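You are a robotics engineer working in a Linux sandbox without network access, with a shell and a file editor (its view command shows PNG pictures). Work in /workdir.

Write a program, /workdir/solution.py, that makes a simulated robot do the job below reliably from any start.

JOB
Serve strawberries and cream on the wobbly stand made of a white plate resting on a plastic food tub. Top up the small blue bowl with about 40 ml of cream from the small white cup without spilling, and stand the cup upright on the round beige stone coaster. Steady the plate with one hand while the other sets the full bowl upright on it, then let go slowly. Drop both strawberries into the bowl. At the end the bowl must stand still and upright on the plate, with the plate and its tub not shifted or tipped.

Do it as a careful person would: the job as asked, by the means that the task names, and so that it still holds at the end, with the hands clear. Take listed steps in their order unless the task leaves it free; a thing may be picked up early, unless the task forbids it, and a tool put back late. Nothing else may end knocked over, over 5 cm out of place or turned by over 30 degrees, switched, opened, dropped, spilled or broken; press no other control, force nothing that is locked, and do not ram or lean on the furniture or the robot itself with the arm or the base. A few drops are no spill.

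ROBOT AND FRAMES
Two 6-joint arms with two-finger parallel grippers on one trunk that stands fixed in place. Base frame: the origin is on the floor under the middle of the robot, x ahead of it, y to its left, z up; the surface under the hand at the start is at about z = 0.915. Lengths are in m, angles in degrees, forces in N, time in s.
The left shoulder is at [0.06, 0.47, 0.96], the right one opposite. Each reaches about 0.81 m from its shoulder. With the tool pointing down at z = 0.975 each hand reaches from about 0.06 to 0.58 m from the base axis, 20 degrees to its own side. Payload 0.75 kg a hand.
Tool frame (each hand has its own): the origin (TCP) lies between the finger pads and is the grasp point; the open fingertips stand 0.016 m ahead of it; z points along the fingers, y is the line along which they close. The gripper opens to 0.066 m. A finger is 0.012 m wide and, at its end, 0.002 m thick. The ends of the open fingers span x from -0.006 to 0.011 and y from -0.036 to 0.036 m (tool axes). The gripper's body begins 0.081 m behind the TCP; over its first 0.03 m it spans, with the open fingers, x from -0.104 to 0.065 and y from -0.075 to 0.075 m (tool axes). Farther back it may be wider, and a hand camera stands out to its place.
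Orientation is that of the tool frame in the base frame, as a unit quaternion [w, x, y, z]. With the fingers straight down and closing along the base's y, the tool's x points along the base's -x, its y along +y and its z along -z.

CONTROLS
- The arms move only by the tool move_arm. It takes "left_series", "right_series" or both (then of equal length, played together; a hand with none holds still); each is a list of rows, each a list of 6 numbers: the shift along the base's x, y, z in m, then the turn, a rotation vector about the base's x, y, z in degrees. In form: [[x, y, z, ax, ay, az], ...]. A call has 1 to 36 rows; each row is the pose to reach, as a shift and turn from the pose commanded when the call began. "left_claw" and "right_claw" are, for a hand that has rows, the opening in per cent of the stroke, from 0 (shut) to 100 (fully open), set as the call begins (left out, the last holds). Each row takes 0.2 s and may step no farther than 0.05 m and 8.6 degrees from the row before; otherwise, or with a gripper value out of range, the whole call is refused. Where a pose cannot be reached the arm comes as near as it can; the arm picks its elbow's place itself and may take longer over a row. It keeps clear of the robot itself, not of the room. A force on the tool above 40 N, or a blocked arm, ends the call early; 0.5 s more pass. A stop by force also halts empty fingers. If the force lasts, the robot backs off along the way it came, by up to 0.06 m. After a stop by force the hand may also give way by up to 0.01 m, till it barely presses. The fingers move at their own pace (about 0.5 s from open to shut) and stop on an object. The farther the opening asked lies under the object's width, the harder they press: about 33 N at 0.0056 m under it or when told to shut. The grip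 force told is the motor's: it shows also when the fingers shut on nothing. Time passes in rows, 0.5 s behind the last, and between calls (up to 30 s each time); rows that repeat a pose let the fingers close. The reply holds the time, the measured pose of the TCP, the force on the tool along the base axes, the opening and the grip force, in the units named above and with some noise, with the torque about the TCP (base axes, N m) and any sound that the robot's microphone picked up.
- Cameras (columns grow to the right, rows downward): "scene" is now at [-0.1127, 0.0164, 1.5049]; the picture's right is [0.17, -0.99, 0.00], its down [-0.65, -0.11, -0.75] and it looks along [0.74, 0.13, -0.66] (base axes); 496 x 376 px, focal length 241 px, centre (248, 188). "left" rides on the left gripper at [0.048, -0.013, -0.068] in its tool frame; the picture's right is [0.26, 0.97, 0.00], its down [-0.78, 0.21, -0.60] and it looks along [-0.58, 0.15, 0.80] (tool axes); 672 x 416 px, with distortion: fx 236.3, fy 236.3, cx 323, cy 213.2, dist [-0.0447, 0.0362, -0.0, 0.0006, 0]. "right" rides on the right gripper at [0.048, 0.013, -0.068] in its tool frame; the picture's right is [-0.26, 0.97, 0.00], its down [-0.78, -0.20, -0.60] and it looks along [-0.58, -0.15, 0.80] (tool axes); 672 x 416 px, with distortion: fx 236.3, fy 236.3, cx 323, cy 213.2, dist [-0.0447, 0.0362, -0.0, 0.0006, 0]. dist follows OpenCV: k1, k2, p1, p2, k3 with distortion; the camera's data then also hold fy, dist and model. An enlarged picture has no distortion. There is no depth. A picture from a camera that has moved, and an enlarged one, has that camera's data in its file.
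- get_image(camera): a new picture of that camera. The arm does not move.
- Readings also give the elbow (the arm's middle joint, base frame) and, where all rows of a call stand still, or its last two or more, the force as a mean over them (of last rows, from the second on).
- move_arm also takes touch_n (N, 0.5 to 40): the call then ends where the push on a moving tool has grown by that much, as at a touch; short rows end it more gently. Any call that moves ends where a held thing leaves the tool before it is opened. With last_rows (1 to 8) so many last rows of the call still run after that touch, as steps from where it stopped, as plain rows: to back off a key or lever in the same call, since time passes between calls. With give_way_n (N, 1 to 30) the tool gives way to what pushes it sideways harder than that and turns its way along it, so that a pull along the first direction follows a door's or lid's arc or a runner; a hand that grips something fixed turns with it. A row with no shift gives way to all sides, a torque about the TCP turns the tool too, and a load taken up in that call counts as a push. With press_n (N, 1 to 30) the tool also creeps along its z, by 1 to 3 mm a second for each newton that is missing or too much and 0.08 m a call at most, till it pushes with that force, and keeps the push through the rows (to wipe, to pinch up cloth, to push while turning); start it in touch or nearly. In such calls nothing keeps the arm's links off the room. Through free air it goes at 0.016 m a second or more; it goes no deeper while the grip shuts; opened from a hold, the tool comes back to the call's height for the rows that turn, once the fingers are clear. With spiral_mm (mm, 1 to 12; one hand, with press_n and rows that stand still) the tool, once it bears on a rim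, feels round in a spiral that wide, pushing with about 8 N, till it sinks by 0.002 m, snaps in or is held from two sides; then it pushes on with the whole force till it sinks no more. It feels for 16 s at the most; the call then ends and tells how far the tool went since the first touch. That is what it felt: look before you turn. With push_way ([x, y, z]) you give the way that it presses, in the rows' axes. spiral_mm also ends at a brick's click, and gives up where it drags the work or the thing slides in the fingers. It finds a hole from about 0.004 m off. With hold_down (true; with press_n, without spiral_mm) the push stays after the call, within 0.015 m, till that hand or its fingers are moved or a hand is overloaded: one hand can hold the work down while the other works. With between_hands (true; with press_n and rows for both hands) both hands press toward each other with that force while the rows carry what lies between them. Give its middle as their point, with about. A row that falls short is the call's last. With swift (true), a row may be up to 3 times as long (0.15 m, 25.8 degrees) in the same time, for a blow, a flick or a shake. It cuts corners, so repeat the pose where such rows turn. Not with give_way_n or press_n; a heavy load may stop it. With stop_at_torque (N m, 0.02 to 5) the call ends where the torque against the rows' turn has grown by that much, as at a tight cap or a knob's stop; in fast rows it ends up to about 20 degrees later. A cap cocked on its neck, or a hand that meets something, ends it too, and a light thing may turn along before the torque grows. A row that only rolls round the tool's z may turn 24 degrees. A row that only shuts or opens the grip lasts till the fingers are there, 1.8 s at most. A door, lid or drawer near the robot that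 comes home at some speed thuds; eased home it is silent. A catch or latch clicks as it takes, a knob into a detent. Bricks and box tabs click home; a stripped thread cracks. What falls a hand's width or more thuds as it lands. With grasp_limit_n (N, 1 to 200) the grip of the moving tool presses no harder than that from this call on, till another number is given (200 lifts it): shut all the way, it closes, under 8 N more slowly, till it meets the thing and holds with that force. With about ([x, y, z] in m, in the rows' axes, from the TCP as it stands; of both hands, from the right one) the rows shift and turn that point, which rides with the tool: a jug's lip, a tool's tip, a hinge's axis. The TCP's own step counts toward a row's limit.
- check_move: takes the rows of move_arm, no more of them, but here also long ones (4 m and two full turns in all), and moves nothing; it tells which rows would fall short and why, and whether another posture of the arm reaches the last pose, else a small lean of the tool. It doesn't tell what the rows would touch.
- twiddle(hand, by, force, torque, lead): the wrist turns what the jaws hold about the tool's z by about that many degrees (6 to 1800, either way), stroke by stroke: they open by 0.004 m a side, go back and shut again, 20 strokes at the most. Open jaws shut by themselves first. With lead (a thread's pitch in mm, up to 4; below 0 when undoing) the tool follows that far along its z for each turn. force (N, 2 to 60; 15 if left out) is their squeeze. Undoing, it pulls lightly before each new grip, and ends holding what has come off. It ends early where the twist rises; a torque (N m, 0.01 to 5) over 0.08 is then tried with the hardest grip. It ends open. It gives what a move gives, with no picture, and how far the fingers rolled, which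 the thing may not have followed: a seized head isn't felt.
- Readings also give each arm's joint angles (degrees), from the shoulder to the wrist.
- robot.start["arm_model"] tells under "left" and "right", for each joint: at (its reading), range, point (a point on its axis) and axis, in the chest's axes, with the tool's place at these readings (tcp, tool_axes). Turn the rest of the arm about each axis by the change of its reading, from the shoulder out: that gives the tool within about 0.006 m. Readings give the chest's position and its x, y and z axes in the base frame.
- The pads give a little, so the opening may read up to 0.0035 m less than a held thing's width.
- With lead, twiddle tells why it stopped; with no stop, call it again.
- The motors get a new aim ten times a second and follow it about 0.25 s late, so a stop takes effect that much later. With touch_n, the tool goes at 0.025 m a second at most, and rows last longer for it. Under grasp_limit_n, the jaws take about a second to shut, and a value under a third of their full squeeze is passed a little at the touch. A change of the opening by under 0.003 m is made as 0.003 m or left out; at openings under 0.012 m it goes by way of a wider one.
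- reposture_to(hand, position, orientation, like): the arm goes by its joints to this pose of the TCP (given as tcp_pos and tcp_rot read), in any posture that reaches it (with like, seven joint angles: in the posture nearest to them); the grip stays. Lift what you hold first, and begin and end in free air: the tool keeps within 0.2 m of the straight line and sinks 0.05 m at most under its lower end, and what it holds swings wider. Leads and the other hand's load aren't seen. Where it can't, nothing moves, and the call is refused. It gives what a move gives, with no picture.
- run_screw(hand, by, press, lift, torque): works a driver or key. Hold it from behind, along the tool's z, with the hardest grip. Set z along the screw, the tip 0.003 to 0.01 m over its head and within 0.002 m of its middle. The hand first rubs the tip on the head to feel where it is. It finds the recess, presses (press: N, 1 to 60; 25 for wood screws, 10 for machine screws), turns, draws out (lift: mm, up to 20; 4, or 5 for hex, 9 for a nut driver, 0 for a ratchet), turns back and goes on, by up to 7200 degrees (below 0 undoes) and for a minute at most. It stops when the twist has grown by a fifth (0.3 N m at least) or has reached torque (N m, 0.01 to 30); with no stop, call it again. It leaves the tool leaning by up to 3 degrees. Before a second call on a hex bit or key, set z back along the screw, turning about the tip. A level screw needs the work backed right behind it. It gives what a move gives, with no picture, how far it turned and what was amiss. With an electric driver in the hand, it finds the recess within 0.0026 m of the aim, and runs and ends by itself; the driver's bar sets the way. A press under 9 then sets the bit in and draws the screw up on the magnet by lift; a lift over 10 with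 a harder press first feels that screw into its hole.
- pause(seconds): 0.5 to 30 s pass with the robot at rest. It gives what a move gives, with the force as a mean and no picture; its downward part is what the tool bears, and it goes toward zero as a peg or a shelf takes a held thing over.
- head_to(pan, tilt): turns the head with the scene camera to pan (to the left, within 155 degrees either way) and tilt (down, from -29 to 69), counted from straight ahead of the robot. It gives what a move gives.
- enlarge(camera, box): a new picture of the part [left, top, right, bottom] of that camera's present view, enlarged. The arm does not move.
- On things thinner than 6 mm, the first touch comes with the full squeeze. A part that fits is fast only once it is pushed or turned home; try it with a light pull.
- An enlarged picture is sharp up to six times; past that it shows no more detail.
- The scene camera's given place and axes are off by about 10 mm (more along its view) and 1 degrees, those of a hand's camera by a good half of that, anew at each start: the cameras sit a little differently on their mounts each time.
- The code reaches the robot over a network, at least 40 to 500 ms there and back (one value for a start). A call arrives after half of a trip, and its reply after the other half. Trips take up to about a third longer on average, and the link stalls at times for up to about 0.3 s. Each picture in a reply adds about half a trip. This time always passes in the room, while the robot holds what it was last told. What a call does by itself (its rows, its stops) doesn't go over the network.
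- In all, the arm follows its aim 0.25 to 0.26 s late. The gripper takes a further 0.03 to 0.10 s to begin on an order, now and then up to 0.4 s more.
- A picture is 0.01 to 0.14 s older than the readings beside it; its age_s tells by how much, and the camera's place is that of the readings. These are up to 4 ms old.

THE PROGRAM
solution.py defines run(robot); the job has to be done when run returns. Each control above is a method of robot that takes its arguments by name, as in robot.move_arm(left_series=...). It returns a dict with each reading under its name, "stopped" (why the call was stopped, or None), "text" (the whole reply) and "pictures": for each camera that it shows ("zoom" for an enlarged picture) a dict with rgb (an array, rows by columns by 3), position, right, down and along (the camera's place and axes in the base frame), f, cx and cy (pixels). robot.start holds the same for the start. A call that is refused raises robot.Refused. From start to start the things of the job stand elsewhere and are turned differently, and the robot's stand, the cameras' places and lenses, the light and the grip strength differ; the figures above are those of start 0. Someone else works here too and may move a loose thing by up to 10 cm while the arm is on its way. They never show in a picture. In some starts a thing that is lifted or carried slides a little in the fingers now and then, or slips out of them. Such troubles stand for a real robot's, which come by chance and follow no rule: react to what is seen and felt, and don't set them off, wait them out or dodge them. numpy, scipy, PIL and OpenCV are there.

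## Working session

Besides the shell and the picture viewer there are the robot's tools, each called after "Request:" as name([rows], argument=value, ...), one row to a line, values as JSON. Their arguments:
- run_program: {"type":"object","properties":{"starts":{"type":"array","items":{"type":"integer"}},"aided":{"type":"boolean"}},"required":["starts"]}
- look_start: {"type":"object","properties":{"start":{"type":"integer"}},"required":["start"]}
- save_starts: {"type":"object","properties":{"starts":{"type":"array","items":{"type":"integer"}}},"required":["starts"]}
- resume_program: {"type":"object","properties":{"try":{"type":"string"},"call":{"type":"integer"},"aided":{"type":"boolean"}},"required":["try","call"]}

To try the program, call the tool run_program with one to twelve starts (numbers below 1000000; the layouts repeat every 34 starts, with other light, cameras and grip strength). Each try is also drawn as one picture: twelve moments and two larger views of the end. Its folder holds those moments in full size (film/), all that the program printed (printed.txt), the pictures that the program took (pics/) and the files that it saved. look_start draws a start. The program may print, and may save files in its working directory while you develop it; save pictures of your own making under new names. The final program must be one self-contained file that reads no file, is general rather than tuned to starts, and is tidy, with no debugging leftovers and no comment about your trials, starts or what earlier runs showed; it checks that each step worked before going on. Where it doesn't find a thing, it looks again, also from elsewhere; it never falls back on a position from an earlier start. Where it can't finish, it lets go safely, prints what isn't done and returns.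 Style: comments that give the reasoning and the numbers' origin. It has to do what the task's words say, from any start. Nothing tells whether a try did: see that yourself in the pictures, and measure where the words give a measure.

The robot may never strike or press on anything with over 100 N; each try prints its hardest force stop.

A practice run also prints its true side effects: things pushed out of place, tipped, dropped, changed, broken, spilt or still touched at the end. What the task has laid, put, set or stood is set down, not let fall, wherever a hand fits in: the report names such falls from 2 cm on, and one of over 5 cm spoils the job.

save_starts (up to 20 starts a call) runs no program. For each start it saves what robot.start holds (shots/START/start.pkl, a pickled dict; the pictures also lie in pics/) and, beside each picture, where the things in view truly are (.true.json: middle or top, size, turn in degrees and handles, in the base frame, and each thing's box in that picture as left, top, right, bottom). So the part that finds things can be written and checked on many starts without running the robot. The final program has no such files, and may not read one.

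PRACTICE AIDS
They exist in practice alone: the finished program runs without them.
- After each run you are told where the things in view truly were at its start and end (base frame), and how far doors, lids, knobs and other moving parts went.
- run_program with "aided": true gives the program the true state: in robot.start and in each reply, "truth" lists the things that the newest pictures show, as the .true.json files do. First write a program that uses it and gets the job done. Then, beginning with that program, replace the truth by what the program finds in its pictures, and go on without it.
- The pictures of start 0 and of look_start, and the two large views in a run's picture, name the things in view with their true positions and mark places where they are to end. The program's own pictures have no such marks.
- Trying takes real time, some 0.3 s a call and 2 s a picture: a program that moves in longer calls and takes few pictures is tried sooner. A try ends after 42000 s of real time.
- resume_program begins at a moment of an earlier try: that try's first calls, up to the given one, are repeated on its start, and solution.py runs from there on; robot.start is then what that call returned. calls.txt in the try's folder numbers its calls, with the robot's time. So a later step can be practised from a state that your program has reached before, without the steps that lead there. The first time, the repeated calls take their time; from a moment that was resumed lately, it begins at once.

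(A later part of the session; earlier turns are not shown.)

```bash
cd /workdir; cat dev/p5_job.py
```

```text
# --------------------------------------------------------------------- job

AZIMUTHS = rad(np.arange(-180, 180, 7.5))
PAD = np.array([0.0035, 0, 0.008])  # middle of the fingers' last 16 mm, in the tool frame
CUP_GRIP = 0.033  # TCP above the cup's foot: the pads then lie on its belly
RIM_OPENING = 0.024  # leaves 10 mm on either side of the bowl's wall
PORTION = 40e-6  # cubic metres of cream
# Folded in front of the shoulder and turned outward, an arm leaves the head's view free.
TUCKED = {"left": rad([20, -37, 106, 0, 111, 0]), "right": rad([-20, -37, 106, 0, 111, 0])}


def way_in(tcp, rot, distances):
    """Poses on the straight way along the fingers to a pose, on a new last axis."""
    return tcp[..., None, :] - np.array(distances)[:, None] * rot[..., None, :, Z], rot[..., None, :, :]


def rate(side, poses, hand, obstacles):
    """Merit of each option: by the least room over its poses, and a little by its wrist's twist."""
    joints = inverse(side, *poses)
    twist = np.sum(joints[..., [3, 5]] ** 2, -1).max(-1)
    return merit(rooms(side, joints, hand, obstacles).min(-2)) - 0.03 * twist


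def best(merits):
    return np.unravel_index(np.argmax(merits), merits.shape)


def around(spot, distance):
    """A spot, and six more at a distance round it; each with a small cost for being off."""
    offsets = np.vstack([np.zeros(3), heading(np.arange(6) * np.pi / 3)])
    return spot + distance * offsets, 0.3 * np.linalg.norm(offsets, axis=1)


def pouring_pose(load, bowl, azimuth, twist, tilt):
    """The cup's lip just short of the bowl's middle, its lowest point 10 mm over the rim.

    It pours toward the azimuth, while the fingers point by the twist beside that.
    """
    axes = turn(Z, azimuth) @ turn(Y, tilt)
    foot_radius = CUP.profile[0, 0]
    hanging = np.maximum(CUP.height * np.cos(tilt) - (CUP.top_radius - foot_radius) * np.sin(tilt), 0.012)
    lip = bowl.top - 0.005 * heading(azimuth) + UP * (0.010 + hanging)[..., None]
    return load.tool_pose(lip - apply(axes, [CUP.top_radius, 0, CUP.height]), axes @ turn(Z, twist))


def rim_pinch(bowl, pitch, side, depth):
    """The bowl pinched by its left (side 1) or right wall, the fingertips this deep under the rim."""
    rot = turn(X, -side * BOWL_FLARE) @ aim(0, pitch)
    height = BOWL.height - depth + 0.010  # the tips end 10 mm under the pads' middle
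    tcp = np.array([0, side * (Gauge.radius(height) + BOWL_WALL / 2), height]) - rot @ PAD
    return Load(bowl, -tcp @ rot, rot.T)


class Gauge:
    """Measures the cream added to the bowl by its level on the far wall, seen from the head."""

    HEIGHTS = np.arange(0.006, 0.058, 0.00025)

    def __init__(self, scene):
        self.scene = scene
        self.first = self.levels()
        if np.sum(~np.isnan(self.first)) < 8:
            raise Trouble("the cream's level in the bowl does not show")
        self.level = np.nanmedian(self.first)

    @staticmethod
    def radius(height):
        return BOWL.profile[0, 0] - BOWL_WALL + height * np.tan(BOWL_FLARE)

    def levels(self):
        """Height of the cream's edge along the far wall; nan where it is hidden."""
        bowl = self.scene.bowl
        view = self.scene.head.look(bowl.model, 0.006)
        self.scene.hide(view, bowl, bowl.foot)
        fit = fit_on_counter(view, bowl.model, 0.004 * view.focal / view.depth(bowl.foot))
        angles = bearing(bowl.foot - view.eye) + rad(np.linspace(-66, 66, 45))
        levels = np.full(len(angles), np.nan)
        if not fit.holds(0.6, 0.3):
            return levels
        wall = heading(angles)[:, None] * self.radius(self.HEIGHTS)[:, None] + UP * self.HEIGHTS[:, None]
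        pixels = fit.view_of(fit.mean).project(bowl.foot + wall)
        teal = np.minimum(sample(view.measure(TEAL), pixels), 0.6)
        rough, fine = (ndimage.gaussian_filter1d(teal, sigma, order=1) for sigma in (8, 2))
        for k, peak in enumerate(rough.argmax(1)):
            near = slice(max(peak - 8, 0), peak + 9)
            if rough[k, peak] > 0.007 and view.shows(pixels[k, near.start:]).all():
                levels[k] = np.average(self.HEIGHTS[near], weights=np.maximum(fine[k, near], 1e-6) ** 2)
        return levels

    def added(self):
        """The volume added since the first look, or None if the level is hidden."""
        rises = self.levels() - self.first
        if np.sum(~np.isnan(rises)) < 8:
            return None
        rise = np.nanmedian(rises)
        self.level = np.nanmedian(self.first) + rise
        return np.pi * self.radius(self.level - rise / 2) ** 2 * rise


class Job:
    def __init__(self, robot):
        self.robot = robot
        self.left, self.right = self.arms = Arm(robot, "left"), Arm(robot, "right")
        self.head = Head(robot, self.arms)
        self.scene = Scene(self.head, self.arms)
        self.gauge = None
        self.added = 0.0

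    # Pieces that several steps use

    def tuck_blind(self, arm):
        """Draw the hand straight back to the shoulder, which needs no map; then turn aside."""
        start, goal = arm.joints, TUCKED[arm.side]
        folded = np.array([start[0], *goal[1:5], start[5]])
        arm.follow(lambda t: start + (folded - start) * t[:, None], FREE)
        arm.follow(lambda t: folded + (goal - folded) * t[:, None], FREE)

    def tuck(self, arm):
        arm.travel(TUCKED[arm.side], self.scene.obstacles(arm, leeway=0.01))

    def introduce(self, arm, item):
        """From well above an item, find the hand's camera and then the hand itself on the map."""
        obstacles = self.scene.obstacles(arm, leeway=0.03)
        rots = aim(AZIMUTHS[:, None], rad([65, 75, 85]))
        poses = way_in(item.top, rots, [0.15])
        joints = inverse(arm.side, *poses)[best(rate(arm.side, poses, arm.hand(), obstacles))][0]
        arm.grip(STROKE, seconds=0.4)
        arm.travel(joints, obstacles)
        arm.calibrate()
        self.scene.sight(arm, item)

    def approach(self, arm, item, tcp, rot, distances):
        """Come in along the fingers, with a look at the item from each distance."""
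        stops = way_in(tcp, rot, distances)[0]
        arm.travel(inverse(arm.side, stops[0], rot), self.scene.obstacles(arm, leeway=0.005))
        self.scene.sight(arm, item)
        for stop in stops[1:]:
            arm.reach(stop, rot, CLOSE, 0.003)
            self.scene.sight(arm, item)
        if np.linalg.norm(arm.tcp - stops[-1]) > 0.002:
            arm.reach(stops[-1], rot, CLOSE, 0.0015)
            self.scene.sight(arm, item)
        arm.reach(tcp, rot, CLOSE, 0.0015)

    def touch_down(self, arm, tcp, rot):
        """Lower by small steps till the hand stops following: friction hides the force of a touch."""
        for height in np.arange(0.004, -0.016, -0.002):
            arm.line(tcp + UP * height, rot, CREEP, learn=False)
            if arm.tcp[Z] - tcp[Z] - height > 0.0035:
                return
        raise Trouble(f"the {arm.load.item.name} finds no support")

    def rate_places(self, load, spots, opening, target):
        """Merit of standing the load on each spot, turned to each azimuth, and drawing back."""
        arm = self.right
        poses = way_in(*load.tool_pose(spots[:, None], turn(Z, AZIMUTHS)), [0, 0.03, 0.06])
        return rate(arm.side, poses, hand_balls(arm.side, opening), self.scene.obstacles(arm, target))

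    def set_down(self, target, spot, azimuth, over):
        """Carry the right hand's load to a spot on the target, and lower it till it stands."""
        arm, axes = self.right, turn(Z, azimuth)
        arm.carry(*arm.load.tool_pose(spot + UP * over, axes), self.scene.obstacles(arm))
        arm.check_load()
        for height in (0.025, 0.008):
            self.scene.sight(arm, target)
            arm.reach(*arm.load.tool_pose(spot + UP * height, axes), CLOSE)
        self.touch_down(arm, *arm.load.tool_pose(spot, axes))
        item = arm.load.item
        item.level = spot[Z]
        item.foot = np.append(arm.load_pose()[0][:2], item.level)
        arm.load = None

    # The cup

    def choose_pour(self, load):
        """Merit, azimuth and twist of the best way to pour."""
        arm, twists = self.right, rad([0, -15, 15, -30, 30])
        poses = pouring_pose(load, self.scene.bowl, AZIMUTHS[:, None, None], twists[:, None], rad([0, 25, 45, 68]))
        merits = rate(arm.side, poses, hand_balls(arm.side, 2 * CUP.radius), self.scene.obstacles(arm))
        merits -= 2 * twists ** 2
        return merits.max(), AZIMUTHS[best(merits)[0]], twists[best(merits)[1]]

    def choose_cup_grasp(self):
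        """The cup keeps its pitch in the hand, so that must suit taking, pouring and setting down."""
        arm, scene, options = self.right, self.scene, []
        spots, costs = around(scene.coaster.top, 0.011)
        for pitch in rad([36, 39, 42, 46, 50, 55, 62]):
            load = Load(scene.cup, -UP * CUP_GRIP @ aim(0, pitch), aim(0, pitch).T)
            take = rate(arm.side, way_in(*load.tool_pose(scene.cup.foot, turn(Z, AZIMUTHS)), [0, 0.04, 0.09]),
                        hand_balls(arm.side, STROKE), scene.obstacles(arm, scene.cup))
            put = self.rate_places(load, spots, STROKE, scene.coaster) - costs[:, None]
            options.append((take.max() + self.choose_pour(load)[0] + put.max(), AZIMUTHS[take.argmax()], pitch))
        return max(options)[1:]

    def take_cup(self):
        arm, cup = self.right, self.scene.cup
        azimuth, pitch = self.choose_cup_grasp()
        arm.grip(STROKE, seconds=0.4)
        self.approach(arm, cup, cup.foot + UP * CUP_GRIP, aim(azimuth, pitch), [0.09, 0.055, 0.03])
        arm.grip(0, limit=30, seconds=1.6)
        if not 0.050 < arm.opening < 0.063:
            raise Trouble("the fingers did not close on the cup")
        arm.hold(cup, azimuth)
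        arm.check_load()
        foot, _ = arm.load_pose()
        arm.reach(*arm.load.tool_pose(foot + UP * 0.04, turn(Z, azimuth)), CLOSE, 0.004)
        if not arm.check_load():
            raise Trouble("the cup is not in the hand")

    def pour(self):
        arm, scene = self.right, self.scene
        _, azimuth, twist = self.choose_pour(arm.load)

        def pose(tilt, lift=0.0):
            tcp, rot = pouring_pose(arm.load, scene.bowl, azimuth, twist, np.asarray(tilt))
            return tcp + UP * lift, rot

        def tip(start, end, speed):
            arm.follow(lambda t: inverse(arm.side, *pose(start + (end - start) * t)), speed)

        arm.carry(*pose(0.0, 0.02), scene.obstacles(arm))
        arm.check_load()
        for _ in range(2):
            scene.sight(arm, scene.bowl)
            arm.reach(*pose(0.0), CLOSE)
        tilt, most = 0.0, rad(14)
        while self.added < PORTION - 1.5e-6 and most < rad(95):
            most += rad(np.clip((PORTION - self.added) / 3e-6, 1, 9))
            tip(tilt, most, CLOSE)
            tilt = most
            self.robot.pause(seconds=2.0)
            added = self.gauge.added()
            if added is None:
                tilt -= rad(10)
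                tip(most, tilt, CARRY)
                arm.line(*pose(tilt, 0.06), CARRY)
                added = self.gauge.added()
                arm.reach(*pose(tilt), CARRY, 0.003)
            if added is None:
                raise Trouble("the cream's level in the bowl is hidden")
            self.added = added
        tip(tilt, 0.0, CARRY)
        arm.reach(*pose(0.0, 0.02), CLOSE, 0.005)

    def stand_cup(self):
        arm, scene = self.right, self.scene
        spots, costs = around(scene.coaster.top, 0.011)
        spot, azimuth = best(self.rate_places(arm.load, spots, STROKE, scene.coaster) - costs[:, None])
        self.set_down(scene.coaster, spots[spot], AZIMUTHS[azimuth], 0.06)
        arm.grip(STROKE)
        scene.sight(arm, scene.cup)
        arm.line(arm.tcp - 0.07 * arm.rot[:, Z], arm.rot, CLOSE)

    # The plate and the bowl

    def choose_plate_pinch(self):
        """The fingers lie flat on the flange, the camera above it; they may come in slantwise."""
        arm, plate = self.left, self.scene.plate
        slants = rad([0, -15, 15, -30, 30])
        rots = turn(Z, AZIMUTHS[:, None]) @ turn(Y, FLANGE_SLOPE) @ turn(Z, slants) @ aim(0, 0, -np.pi / 2)
        tcps = plate.foot + UP * 0.0168 - 0.086 * heading(AZIMUTHS[:, None]) - rots @ PAD
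        merits = rate(arm.side, way_in(tcps, rots, [0, 0.025, 0.05]), hand_balls(arm.side, 0.02),
                      self.scene.obstacles(arm, plate)) - slants ** 2
        return tcps[best(merits)], rots[best(merits)]

    def steady_plate(self):
        arm, plate = self.left, self.scene.plate
        tcp, rot = self.choose_plate_pinch()
        arm.grip(0.04, seconds=0.4)
        above = tcp - 0.05 * rot[:, Z] + UP * 0.05
        arm.travel(inverse(arm.side, above, rot), self.scene.obstacles(arm, leeway=0.005))
        self.scene.sight(arm, plate)
        for distance in (0.05, 0.028):
            arm.reach(tcp - distance * rot[:, Z], rot, CLOSE)
            self.scene.sight(arm, plate)
        arm.grip(0.018, seconds=0.6)
        arm.reach(tcp, rot, CLOSE, 0.001)
        self.scene.sight(arm, plate)
        arm.reach(tcp, rot, CREEP, 0.001)
        arm.grip(0.002, seconds=1.6)

    def release_plate(self):
        arm = self.left
        for width in (0.012, 0.018):
            arm.grip(width, seconds=0.8)
        arm.line(arm.tcp - 0.04 * arm.rot[:, Z], arm.rot, CREEP * 2)
        arm.line(arm.tcp + UP * 0.06, arm.rot, CARRY)

    def clear_of_plate(self):
        """Where the bowl can rise past the plate's rim."""
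        bowl, plate = self.scene.bowl, self.scene.plate
        missing = PLATE.radius + BOWL.radius + 0.025 - apart(bowl.foot, plate.foot)
        return bowl.foot + max(missing, 0) * heading(bearing(bowl.foot - plate.foot))

    def choose_bowl_grasp(self):
        arm, scene, options = self.right, self.scene, []
        depth = np.clip(BOWL.height - self.gauge.level - 0.002, 0.014, 0.022)
        hand, obstacles = hand_balls(arm.side, RIM_OPENING), scene.obstacles(arm, scene.bowl)
        raised = self.clear_of_plate() + UP * np.array([0.01, 0.11])[:, None]
        for side in (-1, 1):
            for pitch in rad([50, 60, 70, 80, 90]):
                load = rim_pinch(scene.bowl, pitch, side, depth)
                take = rate(arm.side, way_in(*load.tool_pose(scene.bowl.foot, turn(Z, AZIMUTHS)), [0, 0.04, 0.08]),
                            hand, obstacles)
                take += rate(arm.side, load.tool_pose(raised, turn(Z, AZIMUTHS[:, None])), hand, obstacles)
                put = self.rate_places(load, scene.plate.foot[None] + UP * PLATE_FLOOR, RIM_OPENING, scene.plate)
                options.append((take.max() + put.max(), AZIMUTHS[take.argmax()], load))
        return max(options, key=lambda option: option[0])[1:]

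    def take_bowl(self):
        arm, bowl = self.right, self.scene.bowl
        azimuth, load = self.choose_bowl_grasp()
        axes, clear = turn(Z, azimuth), self.clear_of_plate()
        arm.grip(RIM_OPENING, seconds=0.4)
        self.approach(arm, bowl, *load.tool_pose(bowl.foot, axes), [0.08, 0.05, 0.025])
        arm.grip(0, seconds=1.2)
        start = bowl.foot
        arm.hold(bowl, azimuth)
        arm.check_load()
        arm.reach(*arm.load.tool_pose(start + UP * 0.008, axes), CREEP, 0.003)
        if not arm.check_load():
            raise Trouble("the bowl is not in the hand")
        arm.reach(*arm.load.tool_pose(clear + UP * 0.010, axes), CLOSE, 0.004)
        arm.reach(*arm.load.tool_pose(clear + UP * 0.115, axes), CLOSE, 0.006)

    def serve_bowl(self):
        arm, plate = self.right, self.scene.plate
        spot = plate.foot + UP * PLATE_FLOOR
        azimuth = AZIMUTHS[self.rate_places(arm.load, spot[None], RIM_OPENING, plate).argmax()]
        self.set_down(plate, spot, azimuth, 0.045)
        for width in (0.012, 0.018, RIM_OPENING):
            arm.grip(width, seconds=0.8)
        arm.line(arm.tcp - 0.03 * arm.rot[:, Z], arm.rot, CREEP)
        arm.line(arm.tcp - 0.04 * arm.rot[:, Z], arm.rot, CLOSE)

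    # The strawberries

    def choose_berry_grasp(self, berry):
        arm = self.left
        pitches = rad([50, 60, 70, 80, 90])
        rots = aim(AZIMUTHS[:, None], pitches)
        tcps = berry.foot + UP * 0.013 - rots @ PAD  # where it is widest
        merits = rate(arm.side, way_in(tcps, rots, [0, 0.045, 0.09]), hand_balls(arm.side, 0.052),
                      self.scene.obstacles(arm, berry)) - 0.5 * (pitches - rad(70)) ** 2
        return tcps[best(merits)], rots[best(merits)]

    def take_berry(self, berry):
        arm = self.left
        tcp, rot = self.choose_berry_grasp(berry)
        arm.grip(0.052, seconds=0.4)
        self.approach(arm, berry, tcp, rot, [0.09, 0.045])
        arm.grip(0, limit=4, seconds=2.4)
        if not 0.018 < arm.opening < 0.042:
            raise Trouble("the fingers did not close on the strawberry")
        arm.hold(berry, 0.0)
        arm.line(tcp + UP * 0.06, rot, CARRY)

    def choose_drop(self):
        """A pose with the pads just over the bowl's mouth: as low and as central as the arm's reach allows."""
        arm, bowl = self.left, self.scene.bowl
        spots, costs = around(bowl.top, 0.012)
        heights = np.array([0.014, 0.024, 0.036])
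        rots = aim(AZIMUTHS[:, None, None], rad([8, 16, 25, 35, 50, 65])[:, None], rad([0, -90, 90]))
        tcps = (spots[:, None] + UP * heights[:, None])[:, :, None, None, None] - rots @ PAD
        merits = rate(arm.side, (tcps[..., None, :], rots[..., None, :, :]), hand_balls(arm.side, 0.045),
                      self.scene.obstacles(arm, bowl))
        choice = best(merits - (costs[:, None] + 30 * heights)[..., None, None, None])
        return tcps[choice], rots[choice[2:]]

    def drop_berry(self):
        arm, scene = self.left, self.scene
        tcp, rot = self.choose_drop()
        arm.travel(inverse(arm.side, tcp + UP * 0.04, rot), scene.obstacles(arm, leeway=0.005))
        for height in (0.015, 0):
            scene.sight(arm, scene.bowl)
            arm.reach(tcp + UP * height, rot, CLOSE, 0.003)
        arm.load = None
        arm.grip(0.045, limit=4)
        arm.line(tcp + UP * 0.04, rot, CARRY)

    def survey(self):
        for arm in self.arms:
            self.tuck_blind(arm)
        for item in self.scene.items:
            self.scene.locate(item)
        self.scene.find_television()
        self.head.turn_to(HEAD_POSES[0])


def run(robot):
    job = Job(robot)
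    job.survey()
    job.gauge = Gauge(job.scene)
    job.introduce(job.right, job.scene.plate)
    job.take_cup()
    job.pour()
    job.stand_cup()
    job.introduce(job.left, min(job.scene.berries, key=lambda b: apart(b.foot, SHOULDER["left"])))
    job.steady_plate()
    job.take_bowl()
    job.serve_bowl()
    job.tuck(job.right)
    job.release_plate()
    for berry in job.scene.berries:
        job.take_berry(berry)
        job.drop_berry()
    job.tuck(job.left)
```

```bash
cd /workdir; cat dev/wrap.py dev/f1.py dev/x_pour2.py; cat sheet.py
```

```text
# ======================= DEV ONLY =======================
import sys, time, pickle, traceback
np.set_printoptions(precision=1, suppress=True, linewidth=220)
_S = dict(n=0, t=0.0, truth={}, calls=0)
_LOG = open('log.txt', 'w')
def log(*a):
    print(f"[{_S['t']:6.1f} c{_S['calls']}]", *a, file=_LOG, flush=True)
def _overlay(fit, label):
    v = fit.view_of(fit.mean); im = np.ascontiguousarray(v.rgb.copy()); m = v.covered > 0
    im[m] = (im[m] * 0.7).astype(np.uint8) + np.uint8([0, 0, 60])
    c, p, px0, n = trace(fit.view_of(fit.prior), fit.model)
    for u in px0[::3]:
        if np.all(np.abs(u) < 5000): cv2.circle(im, tuple(int(round(x)) for x in u), 1, (255, 255, 0), -1)
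    c, p, px, n = trace(v, fit.model)
    if len(p):
        per = 1e-3 * v.focal / np.median(v.depth(p)); fine = max(1.5, .6 * per); d, f = nearest_edges(v, c, px, n, fine, per); good = (f > 0) & (np.abs(d) < .7 * fine)
        for u, g in zip(px, good):
            if np.all(np.abs(u) < 5000): cv2.circle(im, tuple(int(round(x)) for x in u), 1, (0, 255, 0) if g else (255, 0, 255), -1)
    cv2.putText(im, f'{label} {fit.support:.2f} {fit.seen:.2f}', (5, im.shape[0] - 8), 0, .6, (255, 255, 0), 2)
    return im
_fit_init = Fit.__init__
def _fit(self, view_of, model, mean, cov, search):
    _fit_init(self, view_of, model, mean, cov, search)
    f = sys._getframe(1)
    if f.f_code.co_name == 'fit_on_counter': f = f.f_back
    it = f.f_locals.get('item'); label = f.f_code.co_name + ('_' + it.name[:5] if it is not None else '')
    _S['n'] += 1
    cv2.imwrite(f"f{_S['n']:03d}_{label}.jpg", _overlay(self, label)[..., ::-1], [1, 88])
    x = self.mean
    log(f"  f{_S['n']:03d} {label} sup {self.support:.2f} seen {self.seen:.2f} d", x[:3] * 1000, np.degrees(x[3:6]) if len(x) > 3 else '')
Fit.__init__ = _fit
def _wrap(cls, name, after=None, before=None):
    old = getattr(cls, name)
    def new(self, *a, **k):
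        if before: before(self, a)
        try:
            r = old(self, *a, **k)
        except Trouble as e:
            log('TROUBLE in', name, e); raise
        if after: after(self, a, r)
        return r
    setattr(cls, name, new)
def _ang(r): return np.degrees([bearing(r[:, Z]), -np.arcsin(np.clip(r[Z, Z], -1, 1))]).round()
for _n in [n for n, f in vars(Job).items() if callable(f) and not n.startswith(('_', 'choose', 'rate', 'clear'))]:
    _wrap(Job, _n, before=lambda s, a, n=_n: log('==', n, *[getattr(x, 'name', getattr(x, 'side', '')) for x in a]))
_wrap(Arm, 'line', after=lambda s, a, r: log(f'    line {s.side[0]} to', a[0] * 1000, _ang(a[1]), 'miss', (s.tcp - a[0]) * 1000, np.degrees(spin_between(a[1], s.rot))))
_wrap(Arm, 'travel', after=lambda s, a, r: log(f'    travel {s.side[0]} q', np.degrees(a[0]).round(), 'miss', (s.tcp - forward(s.side, a[0])[1]) * 1000, 'lead', np.degrees(s.lead).round(1).tolist()))
_wrap(Arm, 'grip', after=lambda s, a, r: log(f'    grip {s.side[0]}', a, '->', s.opening, _S['last'][s.side + '_grasp_force']))
_wrap(Scene, 'sight', after=lambda s, a, r: log(f'    {a[0].side[0]} error', a[0].error[:3] * 1000, np.degrees(a[0].error[3:]), 'tcp', a[0].tcp * 1000))
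_wrap(Arm, 'check_load', after=lambda s, a, r: s.load and log('    load', r, s.load.foot * 1000, 'foot', s.load_pose()[0] * 1000, 'axis', np.degrees(s.load_pose()[1][:2, Z])))
_wrap(Gauge, 'added', after=lambda s, a, r: log('    gauge', None if r is None else round(r * 1e6, 1), 'level', round(s.level * 1000, 2)))
_wrap(Gauge, 'levels', after=lambda s, a, r: log('    levels', int(np.sum(~np.isnan(r))), (r * 1000)[::3]))
def _near(foot, key):
    c = [np.array(v) for k, v in _S['truth'].items() if key in k[0]]
    return (foot - min(c, key=lambda p: apart(p, foot)))[:2] * 1000 if c and foot is not None else ''
_wrap(Scene, 'locate', after=lambda s, a, r: log('    located', a[0].name, None if a[0].foot is None else a[0].foot * 1000, 'vs truth', _near(a[0].foot, a[0].name)))
_wrap(Scene, 'find_television', after=lambda s, a, r: log('    tv', None if s.television is None else (s.television - s.plate.foot)[:2] * 1000, 'head', s.head.error[:3] * 1000, np.degrees(s.head.error[3:])))
class _Robot:
    def __init__(self, robot):
        self._r = robot; self.start = robot.start; self.Refused = robot.Refused; self._note(robot.start)
    def _note(self, r):
        _S['t'] = r.get('time', _S['t'])
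        if 'left_grasp_force' in r: _S['last'] = r
        seen = {}
        for t in r.get('truth') or []:
            k = (t['name'], seen.get(t['name'], 0)); seen[t['name']] = k[1] + 1
            old = _S['truth'].get(k); _S['truth'][k] = t['centre']
            if old is not None and 'strawberry' not in k[0] and (np.abs(np.subtract(old, t['centre'])).max() > 0.0006 or _S.get(k) != t.get('tilt')): log('      truth', k[0], np.array(t['centre']) * 1000, 'tilt', t.get('tilt'))
            _S[k] = t.get('tilt')
        if r.get('stopped'): log('STOPPED', r['stopped'])
        for line in r.get('text', '').split('\n'):
            if 'sound' in line.lower() or 'thud' in line.lower(): log('SOUND', line)
    def __getattr__(self, name):
        def call(*a, **k):
            r = getattr(self._r, name)(*a, **k); _S['calls'] += 1; self._note(r); return r
        return call
_run = run
def run(robot):
    t = time.time()
    try:
        _run(_Robot(robot))
    except Exception:
        log(traceback.format_exc()); print(traceback.format_exc()[-600:])
    log('real time', round(time.time() - t), 'cpu', round(time.process_time()))
import time,sys
exec(''.join(open(f).read() for f in('p1_geom.py','p2_vision.py','p3_robot.py','p4_map.py','p5_job.py')))
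from lay import layouts
np.set_printoptions(precision=1,suppress=True,linewidth=200)
def fake(th):
    j=Job.__new__(Job); arms=[]
    for s in('left','right'):
        a=Arm.__new__(Arm); a.side=s; a.error=np.zeros(6); _,a.read_tcp,a.read_rot=forward(s,TUCKED[s]); a.opening=STROKE; a.load=None; arms.append(a)
    j.left,j.right=j.arms=arms; j.head=Head(None,arms); j.head.whole=type('V',(),dict(eye=np.array([-.11,-.02,1.505])))
    sc=j.scene=Scene(j.head,arms); P=th['side plate']; g=lambda p,z=COUNTER:np.array([p[0],p[1],z])
    sc.plate.foot=g(P,.978); sc.bowl.foot=g(th['meal bowl']); sc.cup.foot=g(th['toothpick cup']); sc.coaster.foot=g(P+[.16,-.13,0]); sc.berries[0].foot=g(P+[-.01,.24,0]); sc.berries[1].foot=g(P+[-.04,.36,0]); sc.television=g(P+[0,-.309,0])
    return j
NAMES='counter plate bowl cup coaster b b tub tv button tvback tvfoot tvfoot2 arm joints'.split()
def worst(side,poses,hand,obs,names=NAMES):
    r=rooms(side,inverse(side,*poses),hand,obs).min(-2); return f'{names[r.argmin()]}:{r.min():.1f}'
D=lambda a:f'{np.degrees(a):.0f}'
def azp(rot): return D(bearing(rot[:,Z]))+'/'+D(-np.arcsin(rot[Z,Z]))
if __name__=='__main__':
  for s,th in layouts().items():
    j=fake(th); sc=j.scene; t=time.time(); az,p=j.choose_cup_grasp(); h=hand_balls('right',STROKE); lv=aim(0,p).T; ld=Load(sc.cup,lv@(-UP*CUP_GRIP),lv)
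    m,ap,tw=j.choose_pour(ld); spots,costs=around(sc.coaster.top,.011); k,a=best(j.rate_places(ld,spots,STROKE,sc.coaster)-costs[:,None])
    o=f'{s:2d} cup {D(az)}/{D(p)} '+worst('right',way_in(sc.cup.foot+UP*CUP_GRIP,aim(az,p),[0,.04,.09]),h,sc.obstacles(j.right,sc.cup))
    o+=f' pour {D(ap)},{D(tw)} '+worst('right',pouring_pose(ld,sc.bowl,ap,tw,rad([0,25,45,65])),h,sc.obstacles(j.right))
    o+=f' put {D(AZIMUTHS[a])},{k} '+worst('right',way_in(spots[k]+UP*CUP_GRIP,aim(AZIMUTHS[a],p),[0,.03,.06]),h,sc.obstacles(j.right,sc.coaster))
    sc.cup.foot=spots[k]; j.gauge=type('G',(),dict(level=.038))
    tcp,rot=j.choose_plate_pinch(); o+=f' | plate {azp(rot)} '+worst('left',way_in(tcp,rot,[0,.025,.05]),hand_balls('left',.02),sc.obstacles(j.left,sc.plate)); j.left.read_tcp,j.left.read_rot=tcp,rot
    az,ld=j.choose_bowl_grasp(); tcp,rot=ld.tool_pose(sc.bowl.foot,turn(Z,az)); h=hand_balls('right',RIM_OPENING)
    o+=f' | bowl {D(az)} {azp(rot)} s{np.sign(ld.foot[1]):.0f} '+worst('right',way_in(tcp,rot,[0,.04,.08]),h,sc.obstacles(j.right,sc.bowl))
    spot=sc.plate.foot+UP*PLATE_FLOOR; a=AZIMUTHS[j.rate_places(ld,spot[None],RIM_OPENING,sc.plate).argmax()]; o+=f' put {D(a)} '+worst('right',way_in(*ld.tool_pose(spot,turn(Z,a)),[0,.03,.06]),h,sc.obstacles(j.right,sc.plate))
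    sc.bowl.foot=spot
    if s in (0,2,4,6,8,10):
      for b in sc.berries:
        tcp,rot=j.choose_berry_grasp(b); o+=f' | b {azp(rot)} '+worst('left',way_in(tcp,rot,[0,.045,.09]),hand_balls('left',.052),sc.obstacles(j.left,b))
      tcp,rot=j.choose_drop(); o+=f' drop {azp(rot)} {(tcp+rot@PAD-sc.bowl.top)*1000} {np.degrees(inverse("left",tcp,rot)).round()} '+worst('left',way_in(tcp,rot,[0]),hand_balls('left',.045),sc.obstacles(j.left,sc.bowl))
    print(o,f'{time.time()-t:.1f}s')

# ---- experiment: pour from a resumed state
import time
np.set_printoptions(precision=1, suppress=True, linewidth=200)
def pose2(load, top, azimuth, tilt, short, gap):
    tilt = np.asarray(tilt, float)
    axes = turn(Z, azimuth) @ turn(Y, tilt)
    prof = np.array([np.interp(np.linspace(0, .05, 16), CUP.profile[:, 1], CUP.profile[:, 0]), np.linspace(0, .05, 16)]).T
    skin = np.concatenate([arc(None, r, z, np.arange(24) * np.pi / 12)[1] for r, z in prof] + [arc(None, r, 0, np.arange(24) * np.pi / 12)[1] for r in (.007, .014)]) - [CUP.top_radius, 0, CUP.height]
    pts = skin @ flip(axes) - short * heading(azimuth)
    off = np.abs(apart(pts, 0) - BOWL.top_radius + .001) - .001
    need = np.where(off < gap, np.sqrt(np.maximum(gap ** 2 - np.maximum(off, 0) ** 2, 0)) - pts[..., Z], -1).max(-1)
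    lip = top - short * heading(azimuth) + UP * np.maximum(need, .004)[..., None]
    return load.tool_pose(lip - apply(axes, [CUP.top_radius, 0, CUP.height]), axes), need
class R2:
    def __init__(s, robot):
        s._r = robot; s._t = 0; s.Refused = robot.Refused
        s.start = dict(robot.start); s.start['pictures'] = {}
        for side in ('left', 'right'):
            r = robot.get_image(camera=side); s.start['pictures'][side] = r['pictures'][side]; s.truth = {t['name']: t for t in r['truth']} if side == 'left' else {**s.truth, **{t['name']: t for t in r['truth']}}
    def __getattr__(s, name):
        def call(*a, **k):
            r = getattr(s._r, name)(*a, **k); s.t = r.get('time', getattr(s, '_t', 0)); s._t = s.t
            s.truth.update({t['name']: t for t in r.get('truth') or []}); return r
        return call
def run(robot):
    t0 = time.time()
    robot = R2(robot)
    job = Job(robot); arm, left, scene = job.right, job.left, job.scene
    job.head.angles = HEAD_POSES[0]; job.head.whole = View(robot.get_image(camera="scene")["pictures"]["scene"])
    arm.error[3:] = rad([-0.5, 0.2, -0.1])
    arm.load = Load(scene.cup, np.array([.0209, .0004, .0252]), aim(0, rad(50)).T)
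    foot, axes = arm.load_pose()
    arm.error[:3] = np.array(robot.truth['toothpick cup']['centre']) - (foot + axes[:, Z] * .025)
    print('error', arm.error[:3] * 1000)
    bowl = np.array([.302, -.12, .915]); top = bowl + UP * .06
    scene.bowl.foot = bowl + [.0135, .0092, 0]
    job.head.error = np.array([.0008, -.0127, -.0139, *rad([.2, -.1, .2])])
    def shot(obs=True):
        job.head.look(scene.bowl.model, 0.04)
        if obs and OBSERVE: left.look(BOWL.at(bowl + UP * .02), 0.05)
    if OBSERVE:
        left.line(np.array([.25, .3, 1.12]), aim(rad(-50), rad(75)), FREE)
        left.line(np.array([.23, .04, 1.04]), aim(rad(-65), rad(65)), FREE)
    az = rad(79)
    P = lambda t: pose2(arm.load, top + [0, -.085, 0], az, t, SHORT, GAP)[0]
    print('need', pose2(arm.load, top, az, rad([0, 15, 25, 35, 45, 55, 65, 75, 85]), SHORT, GAP)[1] * 1000)
    arm.line(*P(0.0), CLOSE)
    tilt = 0.0
    for goal, speed, wait, look in STEPS:
        a, b = tilt, rad(goal)
        arm.follow(lambda t: inverse(arm.side, *P(a + (b - a) * t)), speed); tilt = b
        c = robot.truth['toothpick cup']; tl = rad(c['tilt'])
        lip = np.array(c['centre']) + turn(Z, az) @ turn(Y, tl) @ [.028, 0, .025] - top
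        print(f'{robot.t:.1f} goal', goal, 'tilt', c['tilt'], 'lip (along, across, up)', turn(Z, -az) @ lip * 1000, 'real', round(time.time() - t0))
        if look: shot()
        if wait: robot.pause(seconds=wait)
    arm.line(arm.tcp, aim(az, rad(50)), FREE); job.head.look(CUP.at(arm.load_pose()[0]), .02)
    arm.look()
    shot(False)
    g = object.__new__(Gauge); g.scene = scene; print('levels', g.levels() * 1000)
    print('real', round(time.time() - t0))
import sys
from PIL import Image, ImageDraw
# usage: sheet.py out cols scale files...
out=sys.argv[1]; cols=int(sys.argv[2]); sc=float(sys.argv[3]); fs=sys.argv[4:]
ims=[Image.open(f).convert('RGB') for f in fs]
w=int(max(i.width for i in ims)*sc); h=int(max(i.height for i in ims)*sc)
rows=(len(ims)+cols-1)//cols
W=Image.new('RGB',(w*cols,h*rows))
for k,(i,f) in enumerate(zip(ims,fs)):
    i=i.resize((int(i.width*sc),int(i.height*sc)),Image.LANCZOS)
    ImageDraw.Draw(i).text((3,3),f.split('/')[-1][:-4],fill=(255,255,0))
    W.paste(i,((k%cols)*w,(k//cols)*h))
W.save('/workdir/pics/'+out+'.png')
```

View /workdir/start0/pics/000_scene.png

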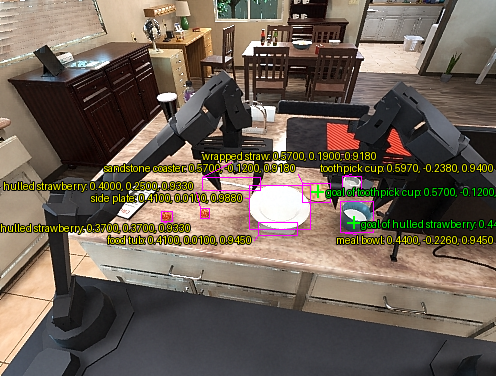

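```bash
cd /workdir; ls runs; cut -c1-190 runs/009_start16/log.txt | head -120
```

```text
003_start3
004_start2
005_start2
006_start0
007_start0
007_start10
007_start12
007_start30
007_start5
007_start6
008_start16
009_start16
010_start16
011_start16
012_start16
013_start16
014_start0
014_start16
014_start5
[   2.2 c2] == survey
[   2.2 c2] == tuck_blind left
[   6.6 c4] == tuck_blind right
[  14.8 c10]   f001 measure_plate sup 0.72 seen 1.00 d [-0.7  0.  20.7] [ 0.2 -0.1  0. ]
[  14.8 c11]   f002 measure_plate sup 0.76 seen 1.00 d [-2.  -0.6 18.7] [ 0.2 -0.2 -0. ]
[  14.8 c11]     located plate [433.1  18.5 978. ] vs truth [23.1  8.5]
[  14.8 c13]   f003 measure_bowl sup 0.71 seen 1.00 d [-12.5   5.2   8.9] 
[  14.8 c13]     located bowl [ 315.5 -110.8  915. ] vs truth [13.5  9.2]
[  14.8 c15]   f004 measure_cup sup 0.85 seen 1.00 d [-19.3   0.9   7. ] 
[  14.8 c15]     located cup [ 596.7 -211.1  915. ] vs truth [15.7  9.9]
[  14.8 c17]   f005 measure_coast sup 0.76 seen 0.96 d [-0.2  6.6  2.4] 
[  14.8 c17]     located coaster [ 591.8 -109.4  915. ] vs truth [21.8 10.6]
[  14.8 c19]   f006 measure_straw sup 0.53 seen 1.00 d [4.9 2.  0.6] 
[  14.8 c20]   f007 measure_straw sup 0.59 seen 1.00 d [2.6 3.6 0.3] 
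[  14.8 c21]   f008 measure_straw sup 0.51 seen 1.00 d [ 5.4  1.  -0.1] 
[  14.8 c22]   f009 measure_straw sup 0.45 seen 1.00 d [ 0.7 -1.9  0.1] 
[  22.1 c26]   f010 measure_straw sup 0.51 seen 1.00 d [1.7 1.1 0.7] 
[  22.1 c27]   f011 measure_straw sup 0.49 seen 1.00 d [5.3 1.1 0.1] 
[  22.1 c28]   f012 measure_straw sup 0.41 seen 1.00 d [6.4 2.6 0.3] 
[  22.1 c29]   f013 measure_straw sup 0.38 seen 1.00 d [-2.6 -0.3 -0.5] 
[  26.0 c33]   f014 measure_straw sup 0.65 seen 1.00 d [-1.9 -0.5  0.2] 
[  28.5 c35]     located strawberry [390.1 395.5 915. ] vs truth [20.1 25.5]
[  28.5 c37]   f015 measure_straw sup 0.59 seen 1.00 d [3.  3.8 0.2] 
[  28.5 c38]   f016 measure_straw sup 0.51 seen 1.00 d [ 6.2  0.8 -0.2] 
[  28.5 c39]   f017 measure_straw sup 0.32 seen 1.00 d [ 0.2  1.4 -0.1] 
[  28.5 c40]   f018 measure_straw sup 0.47 seen 1.00 d [20.7 -2.7 -0.5] 
[  32.0 c44]   f019 measure_straw sup 0.52 seen 1.00 d [2.3 1.4 0.4] 
[  32.0 c45]   f020 measure_straw sup 0.39 seen 1.00 d [-1.3  2.3  0.1] 
[  32.0 c46]   f021 measure_straw sup 0.28 seen 1.00 d [-2.6  1.4 -0.5] 
[  32.0 c47]   f022 measure_straw sup 0.63 seen 0.57 d [-0.3  3.2 -0.4] 
[  35.9 c51]   f023 measure_straw sup 0.61 seen 1.00 d [ 3.2  2.4 -0.4] 
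[  38.4 c53]     located strawberry [419.2 270.4 915. ] vs truth [19.2 20.4]
[  38.4 c55]   f024 find_television sup 0.64 seen 1.00 d [2.5 4.6 0. ] 
[  38.4 c55]     tv [ -10.5 -308. ] head [  0.8 -12.7 -13.9] [ 0.2 -0.1  0.2]
[  38.4 c56]   f025 levels sup 0.73 seen 1.00 d [ 0.2 -0.1  8.8] 
[  38.4 c56]     levels 45 [42.2 26.  26.6 26.3 26.8 26.9 26.9 27.7 27.2 27.6 27.8 27.8 28.2 28.  42.8]
[  38.4 c56] == introduce right plate
[  40.8 c57]     grip r (0.066,) -> 0.066 0.0
[  51.8 c59]     travel r q [53. 27. 40. -0. 87.  0.] miss [-1.8  2.7 -3.4] lead [[0.1, -1.5, -0.5, -0.4, -0.5, -0.1], [0.3, -0.4, 0.2, 0.0, 0.1, 0.1]]
[  51.8 c60]   f026 calibrate sup 1.00 seen 1.00 d [  5.7  -1.9 -15. ] [ 0.2 -0.1 -0.1]
[  51.8 c61]   f027 sight_plate sup 0.74 seen 0.71 d [21.6  2.5  1.3] [ 0.8 -0.9 -1.6]
[  51.8 c61]     r error [21.6  2.5  1.3] [ 0.8 -0.9 -1.6] tcp [ 415.5  -26.  1131.2]
[  51.8 c61] == take_cup
[  54.5 c62]     grip r (0.066,) -> 0.066 0.1
[  54.5 c62] == approach right cup   
[  60.8 c63]     travel r q [ 44.  40.  46. -39.  87.  81.] miss [-0.5  3.4 -1.4] lead [[-0.1, -1.5, -0.4, -0.5, -0.3, 0.1], [0.2, -0.6, 0.4, -0.0, 0.1, 0.5]]
[  60.8 c64]   f028 sight_cup sup 0.95 seen 1.00 d [-2.7 10.8  2.7] [-1.2 -1.8 -1.3]
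[  60.8 c64]     r error [18.8 13.3  4. ] [-0.4 -2.7 -2.8] tcp [ 546.8 -161.6 1018.2]
[  64.0 c65]     line r to [ 568.6 -189.5  990.1] [-37.  50.] miss [ -1.4   0.7 -10.2] [-0.5  0.7 -0.1]
[  65.5 c66]     line r to [ 568.6 -189.5  990.1] [-37.  50.] miss [-0.3  0.  -7.5] [-0.6  0.9  0.2]
[  67.0 c67]     line r to [ 568.6 -189.5  990.1] [-37.  50.] miss [ 0.2 -1.1 -6.1] [-0.5  0.4 -0.3]
[  68.2 c68]     line r to [ 568.6 -189.5  990.1] [-37.  50.] miss [ 0.1 -0.3 -1. ] [-0.1  0.1  0.1]
[  68.2 c69]   f029 sight_cup sup 0.94 seen 1.00 d [-0.8  0.  -0.3] [-0.3  0.2  0.5]
[  68.2 c69]     r error [18.1 13.3  3.7] [-0.7 -2.6 -2.3] tcp [ 567.4 -190.   989.1]
[  70.5 c70]     line r to [ 581.4 -199.3  971. ] [-37.  50.] miss [-0.7 -0.   7.5] [ 0.4 -0.5 -0.3]
[  72.0 c71]     line r to [ 581.4 -199.3  971. ] [-37.  50.] miss [ 0.  -0.1  1.6] [ 0.2 -0.2 -0.2]
[  72.0 c72]   f030 sight_cup sup 0.87 seen 1.00 d [ 0.2 -0.1 -0.2] [-0.1  0.1 -0.2]
[  72.0 c72]     r error [18.3 13.2  3.5] [-0.8 -2.5 -2.5] tcp [ 580.8 -199.7  972.7]
[  74.4 c73]     line r to [ 596.7 -211.1  948. ] [-37.  50.] miss [ 0.  -0.2  0.5] [ 0.2 -0.1  0.1]
[  76.9 c74]       truth toothpick cup [ 581. -222.  940.] tilt 0
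[  76.9 c74]     grip r (0,) -> 0.0561 33.7
[  76.9 c75]   f031 check_load sup 0.86 seen 0.70 d [ 0.2 -0.6  0.5] [1.3 1.  2.6]
[  76.9 c75]     load True [21.   0.3 24.9] foot [ 596.4 -211.2  915.7] axis [-0.3  1.1]
[  79.7 c76]       truth toothpick cup [ 580. -223.  976.] tilt 1
[  79.7 c76]     line r to [ 596.4 -212.2  988.3] [-39.  51.] miss [-0.5 -0.  -3.8] [ 0.   0.2 -0.4]
[  79.7 c77]   f032 check_load sup 0.89 seen 0.70 d [ 0.1  0.1 -0.4] [-0.6 -0.2 -1.3]
[  79.7 c77]     load True [20.9  0.4 25.2] foot [ 595.3 -211.4  952. ] axis [ 0.2 -0.6]
[  79.7 c77] == pour
[  81.8 c78]       truth toothpick cup [ 578. -222.  975.] tilt 1
[  81.8 c78]     line r to [ 595.2 -212.4  984.7] [-40.  51.] miss [-0.3  0.4 -1.4] [0.2 0.4 0. ]
[  87.7 c79]       truth toothpick cup [ 547. -151. 1033.] tilt 2
[  93.5 c80]       truth toothpick cup [ 449. -130. 1058.] tilt 3
[  99.4 c81]       truth toothpick cup [ 292. -156. 1026.] tilt 3
[  99.4 c82]   f033 check_load sup 0.63 seen 0.70 d [-6.8  3.4  7.2] [ 1.5 -0.2 -1. ]
[  99.4 c82]     load True [27.8 -2.  18. ] foot [ 314.1 -152.9 1011. ] axis [ 1.3 -0.5]
[  99.4 c83]   f034 sight_bowl sup 0.88 seen 0.56 d [-10.8  -9.4  -6.5] [0.9 1.9 1.7]
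[  99.4 c83]     r error [ 7.5  3.8 -3.1] [ 0.1 -0.6 -0.8] tcp [ 302.8 -152.4 1036.1]
[ 102.2 c84]       truth toothpick cup [ 301. -137. 1005.] tilt 3
[ 102.2 c84]     line r to [ 309.9 -133.2 1016.5] [79. 51.] miss [-0.2 -1.4 -2.1] [-0.4 -0.2  0.3]
[ 103.5 c85]       truth toothpick cup [ 301. -134. 1007.] tilt 2
[ 103.5 c85]     line r to [ 309.9 -133.2 1016.5] [79. 51.] miss [-0.2  1.3  0.1] [ 0.   0.1 -0.2]
[ 103.5 c86]   f035 sight_bowl sup 0.79 seen 0.46 d [ 2.7  4.  -1.7] [-0.6  0.8  0.7]
[ 103.5 c86]     r error [10.2  7.8 -4.7] [-0.5  0.2 -0.1] tcp [ 313.8 -126.8 1015.2]
[ 105.3 c87]       truth toothpick cup [ 298. -139. 1010.] tilt 2
[ 105.3 c87]     line r to [ 309.9 -133.2 1016.5] [79. 51.] miss [-0.1  0.3  1.1] [-0.  -0.1  0.3]
[ 110.2 c88]       truth toothpick cup [ 301. -151. 1013.] tilt 24
[ 112.9 c89]       truth toothpick cup [ 301. -150. 1013.] tilt 24
[ 112.9 c90]   f036 levels sup 0.63 seen 0.78 d [4.3 0.3 2.8] 
[ 112.9 c90]     levels 24 [ nan  nan  nan  nan  nan  nan  nan 36.  28.1 28.  28.6 27.9 28.  28.  27.4]
[ 112.9 c90]     gauge 0.8 level 27.5
[ 115.9 c91]       truth toothpick cup [ 301. -153. 1013.] tilt 33
[ 118.6 c92]       truth toothpick cup [ 302. -152. 1014.] tilt 33
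[ 118.6 c93]   f037 levels sup 0.60 seen 0.78 d [4.5 0.3 2.5] 
[ 118.6 c93]     levels 24 [ nan  nan  nan  nan  nan  nan  nan 36.3 28.3 28.4 28.9 28.2 28.1 28.  27.3]
[ 118.6 c93]     gauge 2.4 level 27.86
[ 121.6 c94]       truth toothpick cup [ 301. -154. 1014.] tilt 42
[ 124.2 c95]       truth toothpick cup [ 301. -153. 1014.] tilt 42
[ 124.2 c96]   f038 levels sup 0.61 seen 0.77 d [4.3 0.3 2.7] 
[ 124.2 c96]     levels 24 [ nan  nan  nan  nan  nan  nan  nan 29.6 29.7 29.5 50.9 33.2 49.8 29.7 28.8]
[ 124.2 c96]     gauge 8.9 level 29.33
[ 127.2 c97]       truth toothpick cup [ 301. -154. 1013.] tilt 51
[ 129.9 c98]       truth toothpick cup [ 302. -154. 1014.] tilt 51
[ 129.9 c99]       truth toothpick cup [ 302. -153. 1014.] tilt 51
[ 129.9 c99]   f039 levels sup 0.67 seen 0.72 d [4.6 0.2 2.3] 
[ 129.9 c99]     levels 15 [ nan  nan  nan  nan  nan  nan  nan  nan  nan  nan 51.1 32.2 49.8 32.6 32.1]
[ 129.9 c99]     gauge 20.7 level 31.95
[ 132.5 c100]       truth toothpick cup [ 301. -154. 1013.] tilt 58
[ 135.2 c101]       truth toothpick cup [ 301. -153. 1014.] tilt 57
[ 135.2 c102]   f040 levels sup 0.65 seen 0.68 d [5.2 0.  1.1] 
[ 135.2 c102]     levels 9 [ nan  nan  nan  nan  nan  nan  nan  nan  nan  nan  nan  nan 55.1 34.5 33.6]
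[ 135.2 c102]     gauge 28.3 level 33.63
[ 137.6 c103]       truth toothpick cup [ 301. -154. 1012.] tilt 61
[ 140.2 c104]       truth toothpick cup [ 301. -154. 1013.] tilt 61
[ 140.2 c105]   f041 levels sup 0.61 seen 0.66 d [ 5.4 -0.   0.6] 
[ 140.2 c105]     levels 4 [ nan  nan  nan  nan  nan  nan  nan  nan  nan  nan  nan  nan  nan  nan 45.9]
[ 140.2 c105]     gauge None level 33.63
[ 142.8 c106]       truth toothpick cup [ 299. -152. 1011.] tilt 51
[ 145.3 c107]       truth toothpick cup [ 301. -156. 1074.] tilt 52
[ 145.3 c107]     line r to [ 308.9 -140.8 1074.3] [-87.  79.] miss [ 0.4 -1.3  0.4] [-0.2 -0.2 -0.1]
[ 145.3 c108]   f042 levels sup 0.65 seen 1.00 d [ 0.4 -0.3  8.6] 
```

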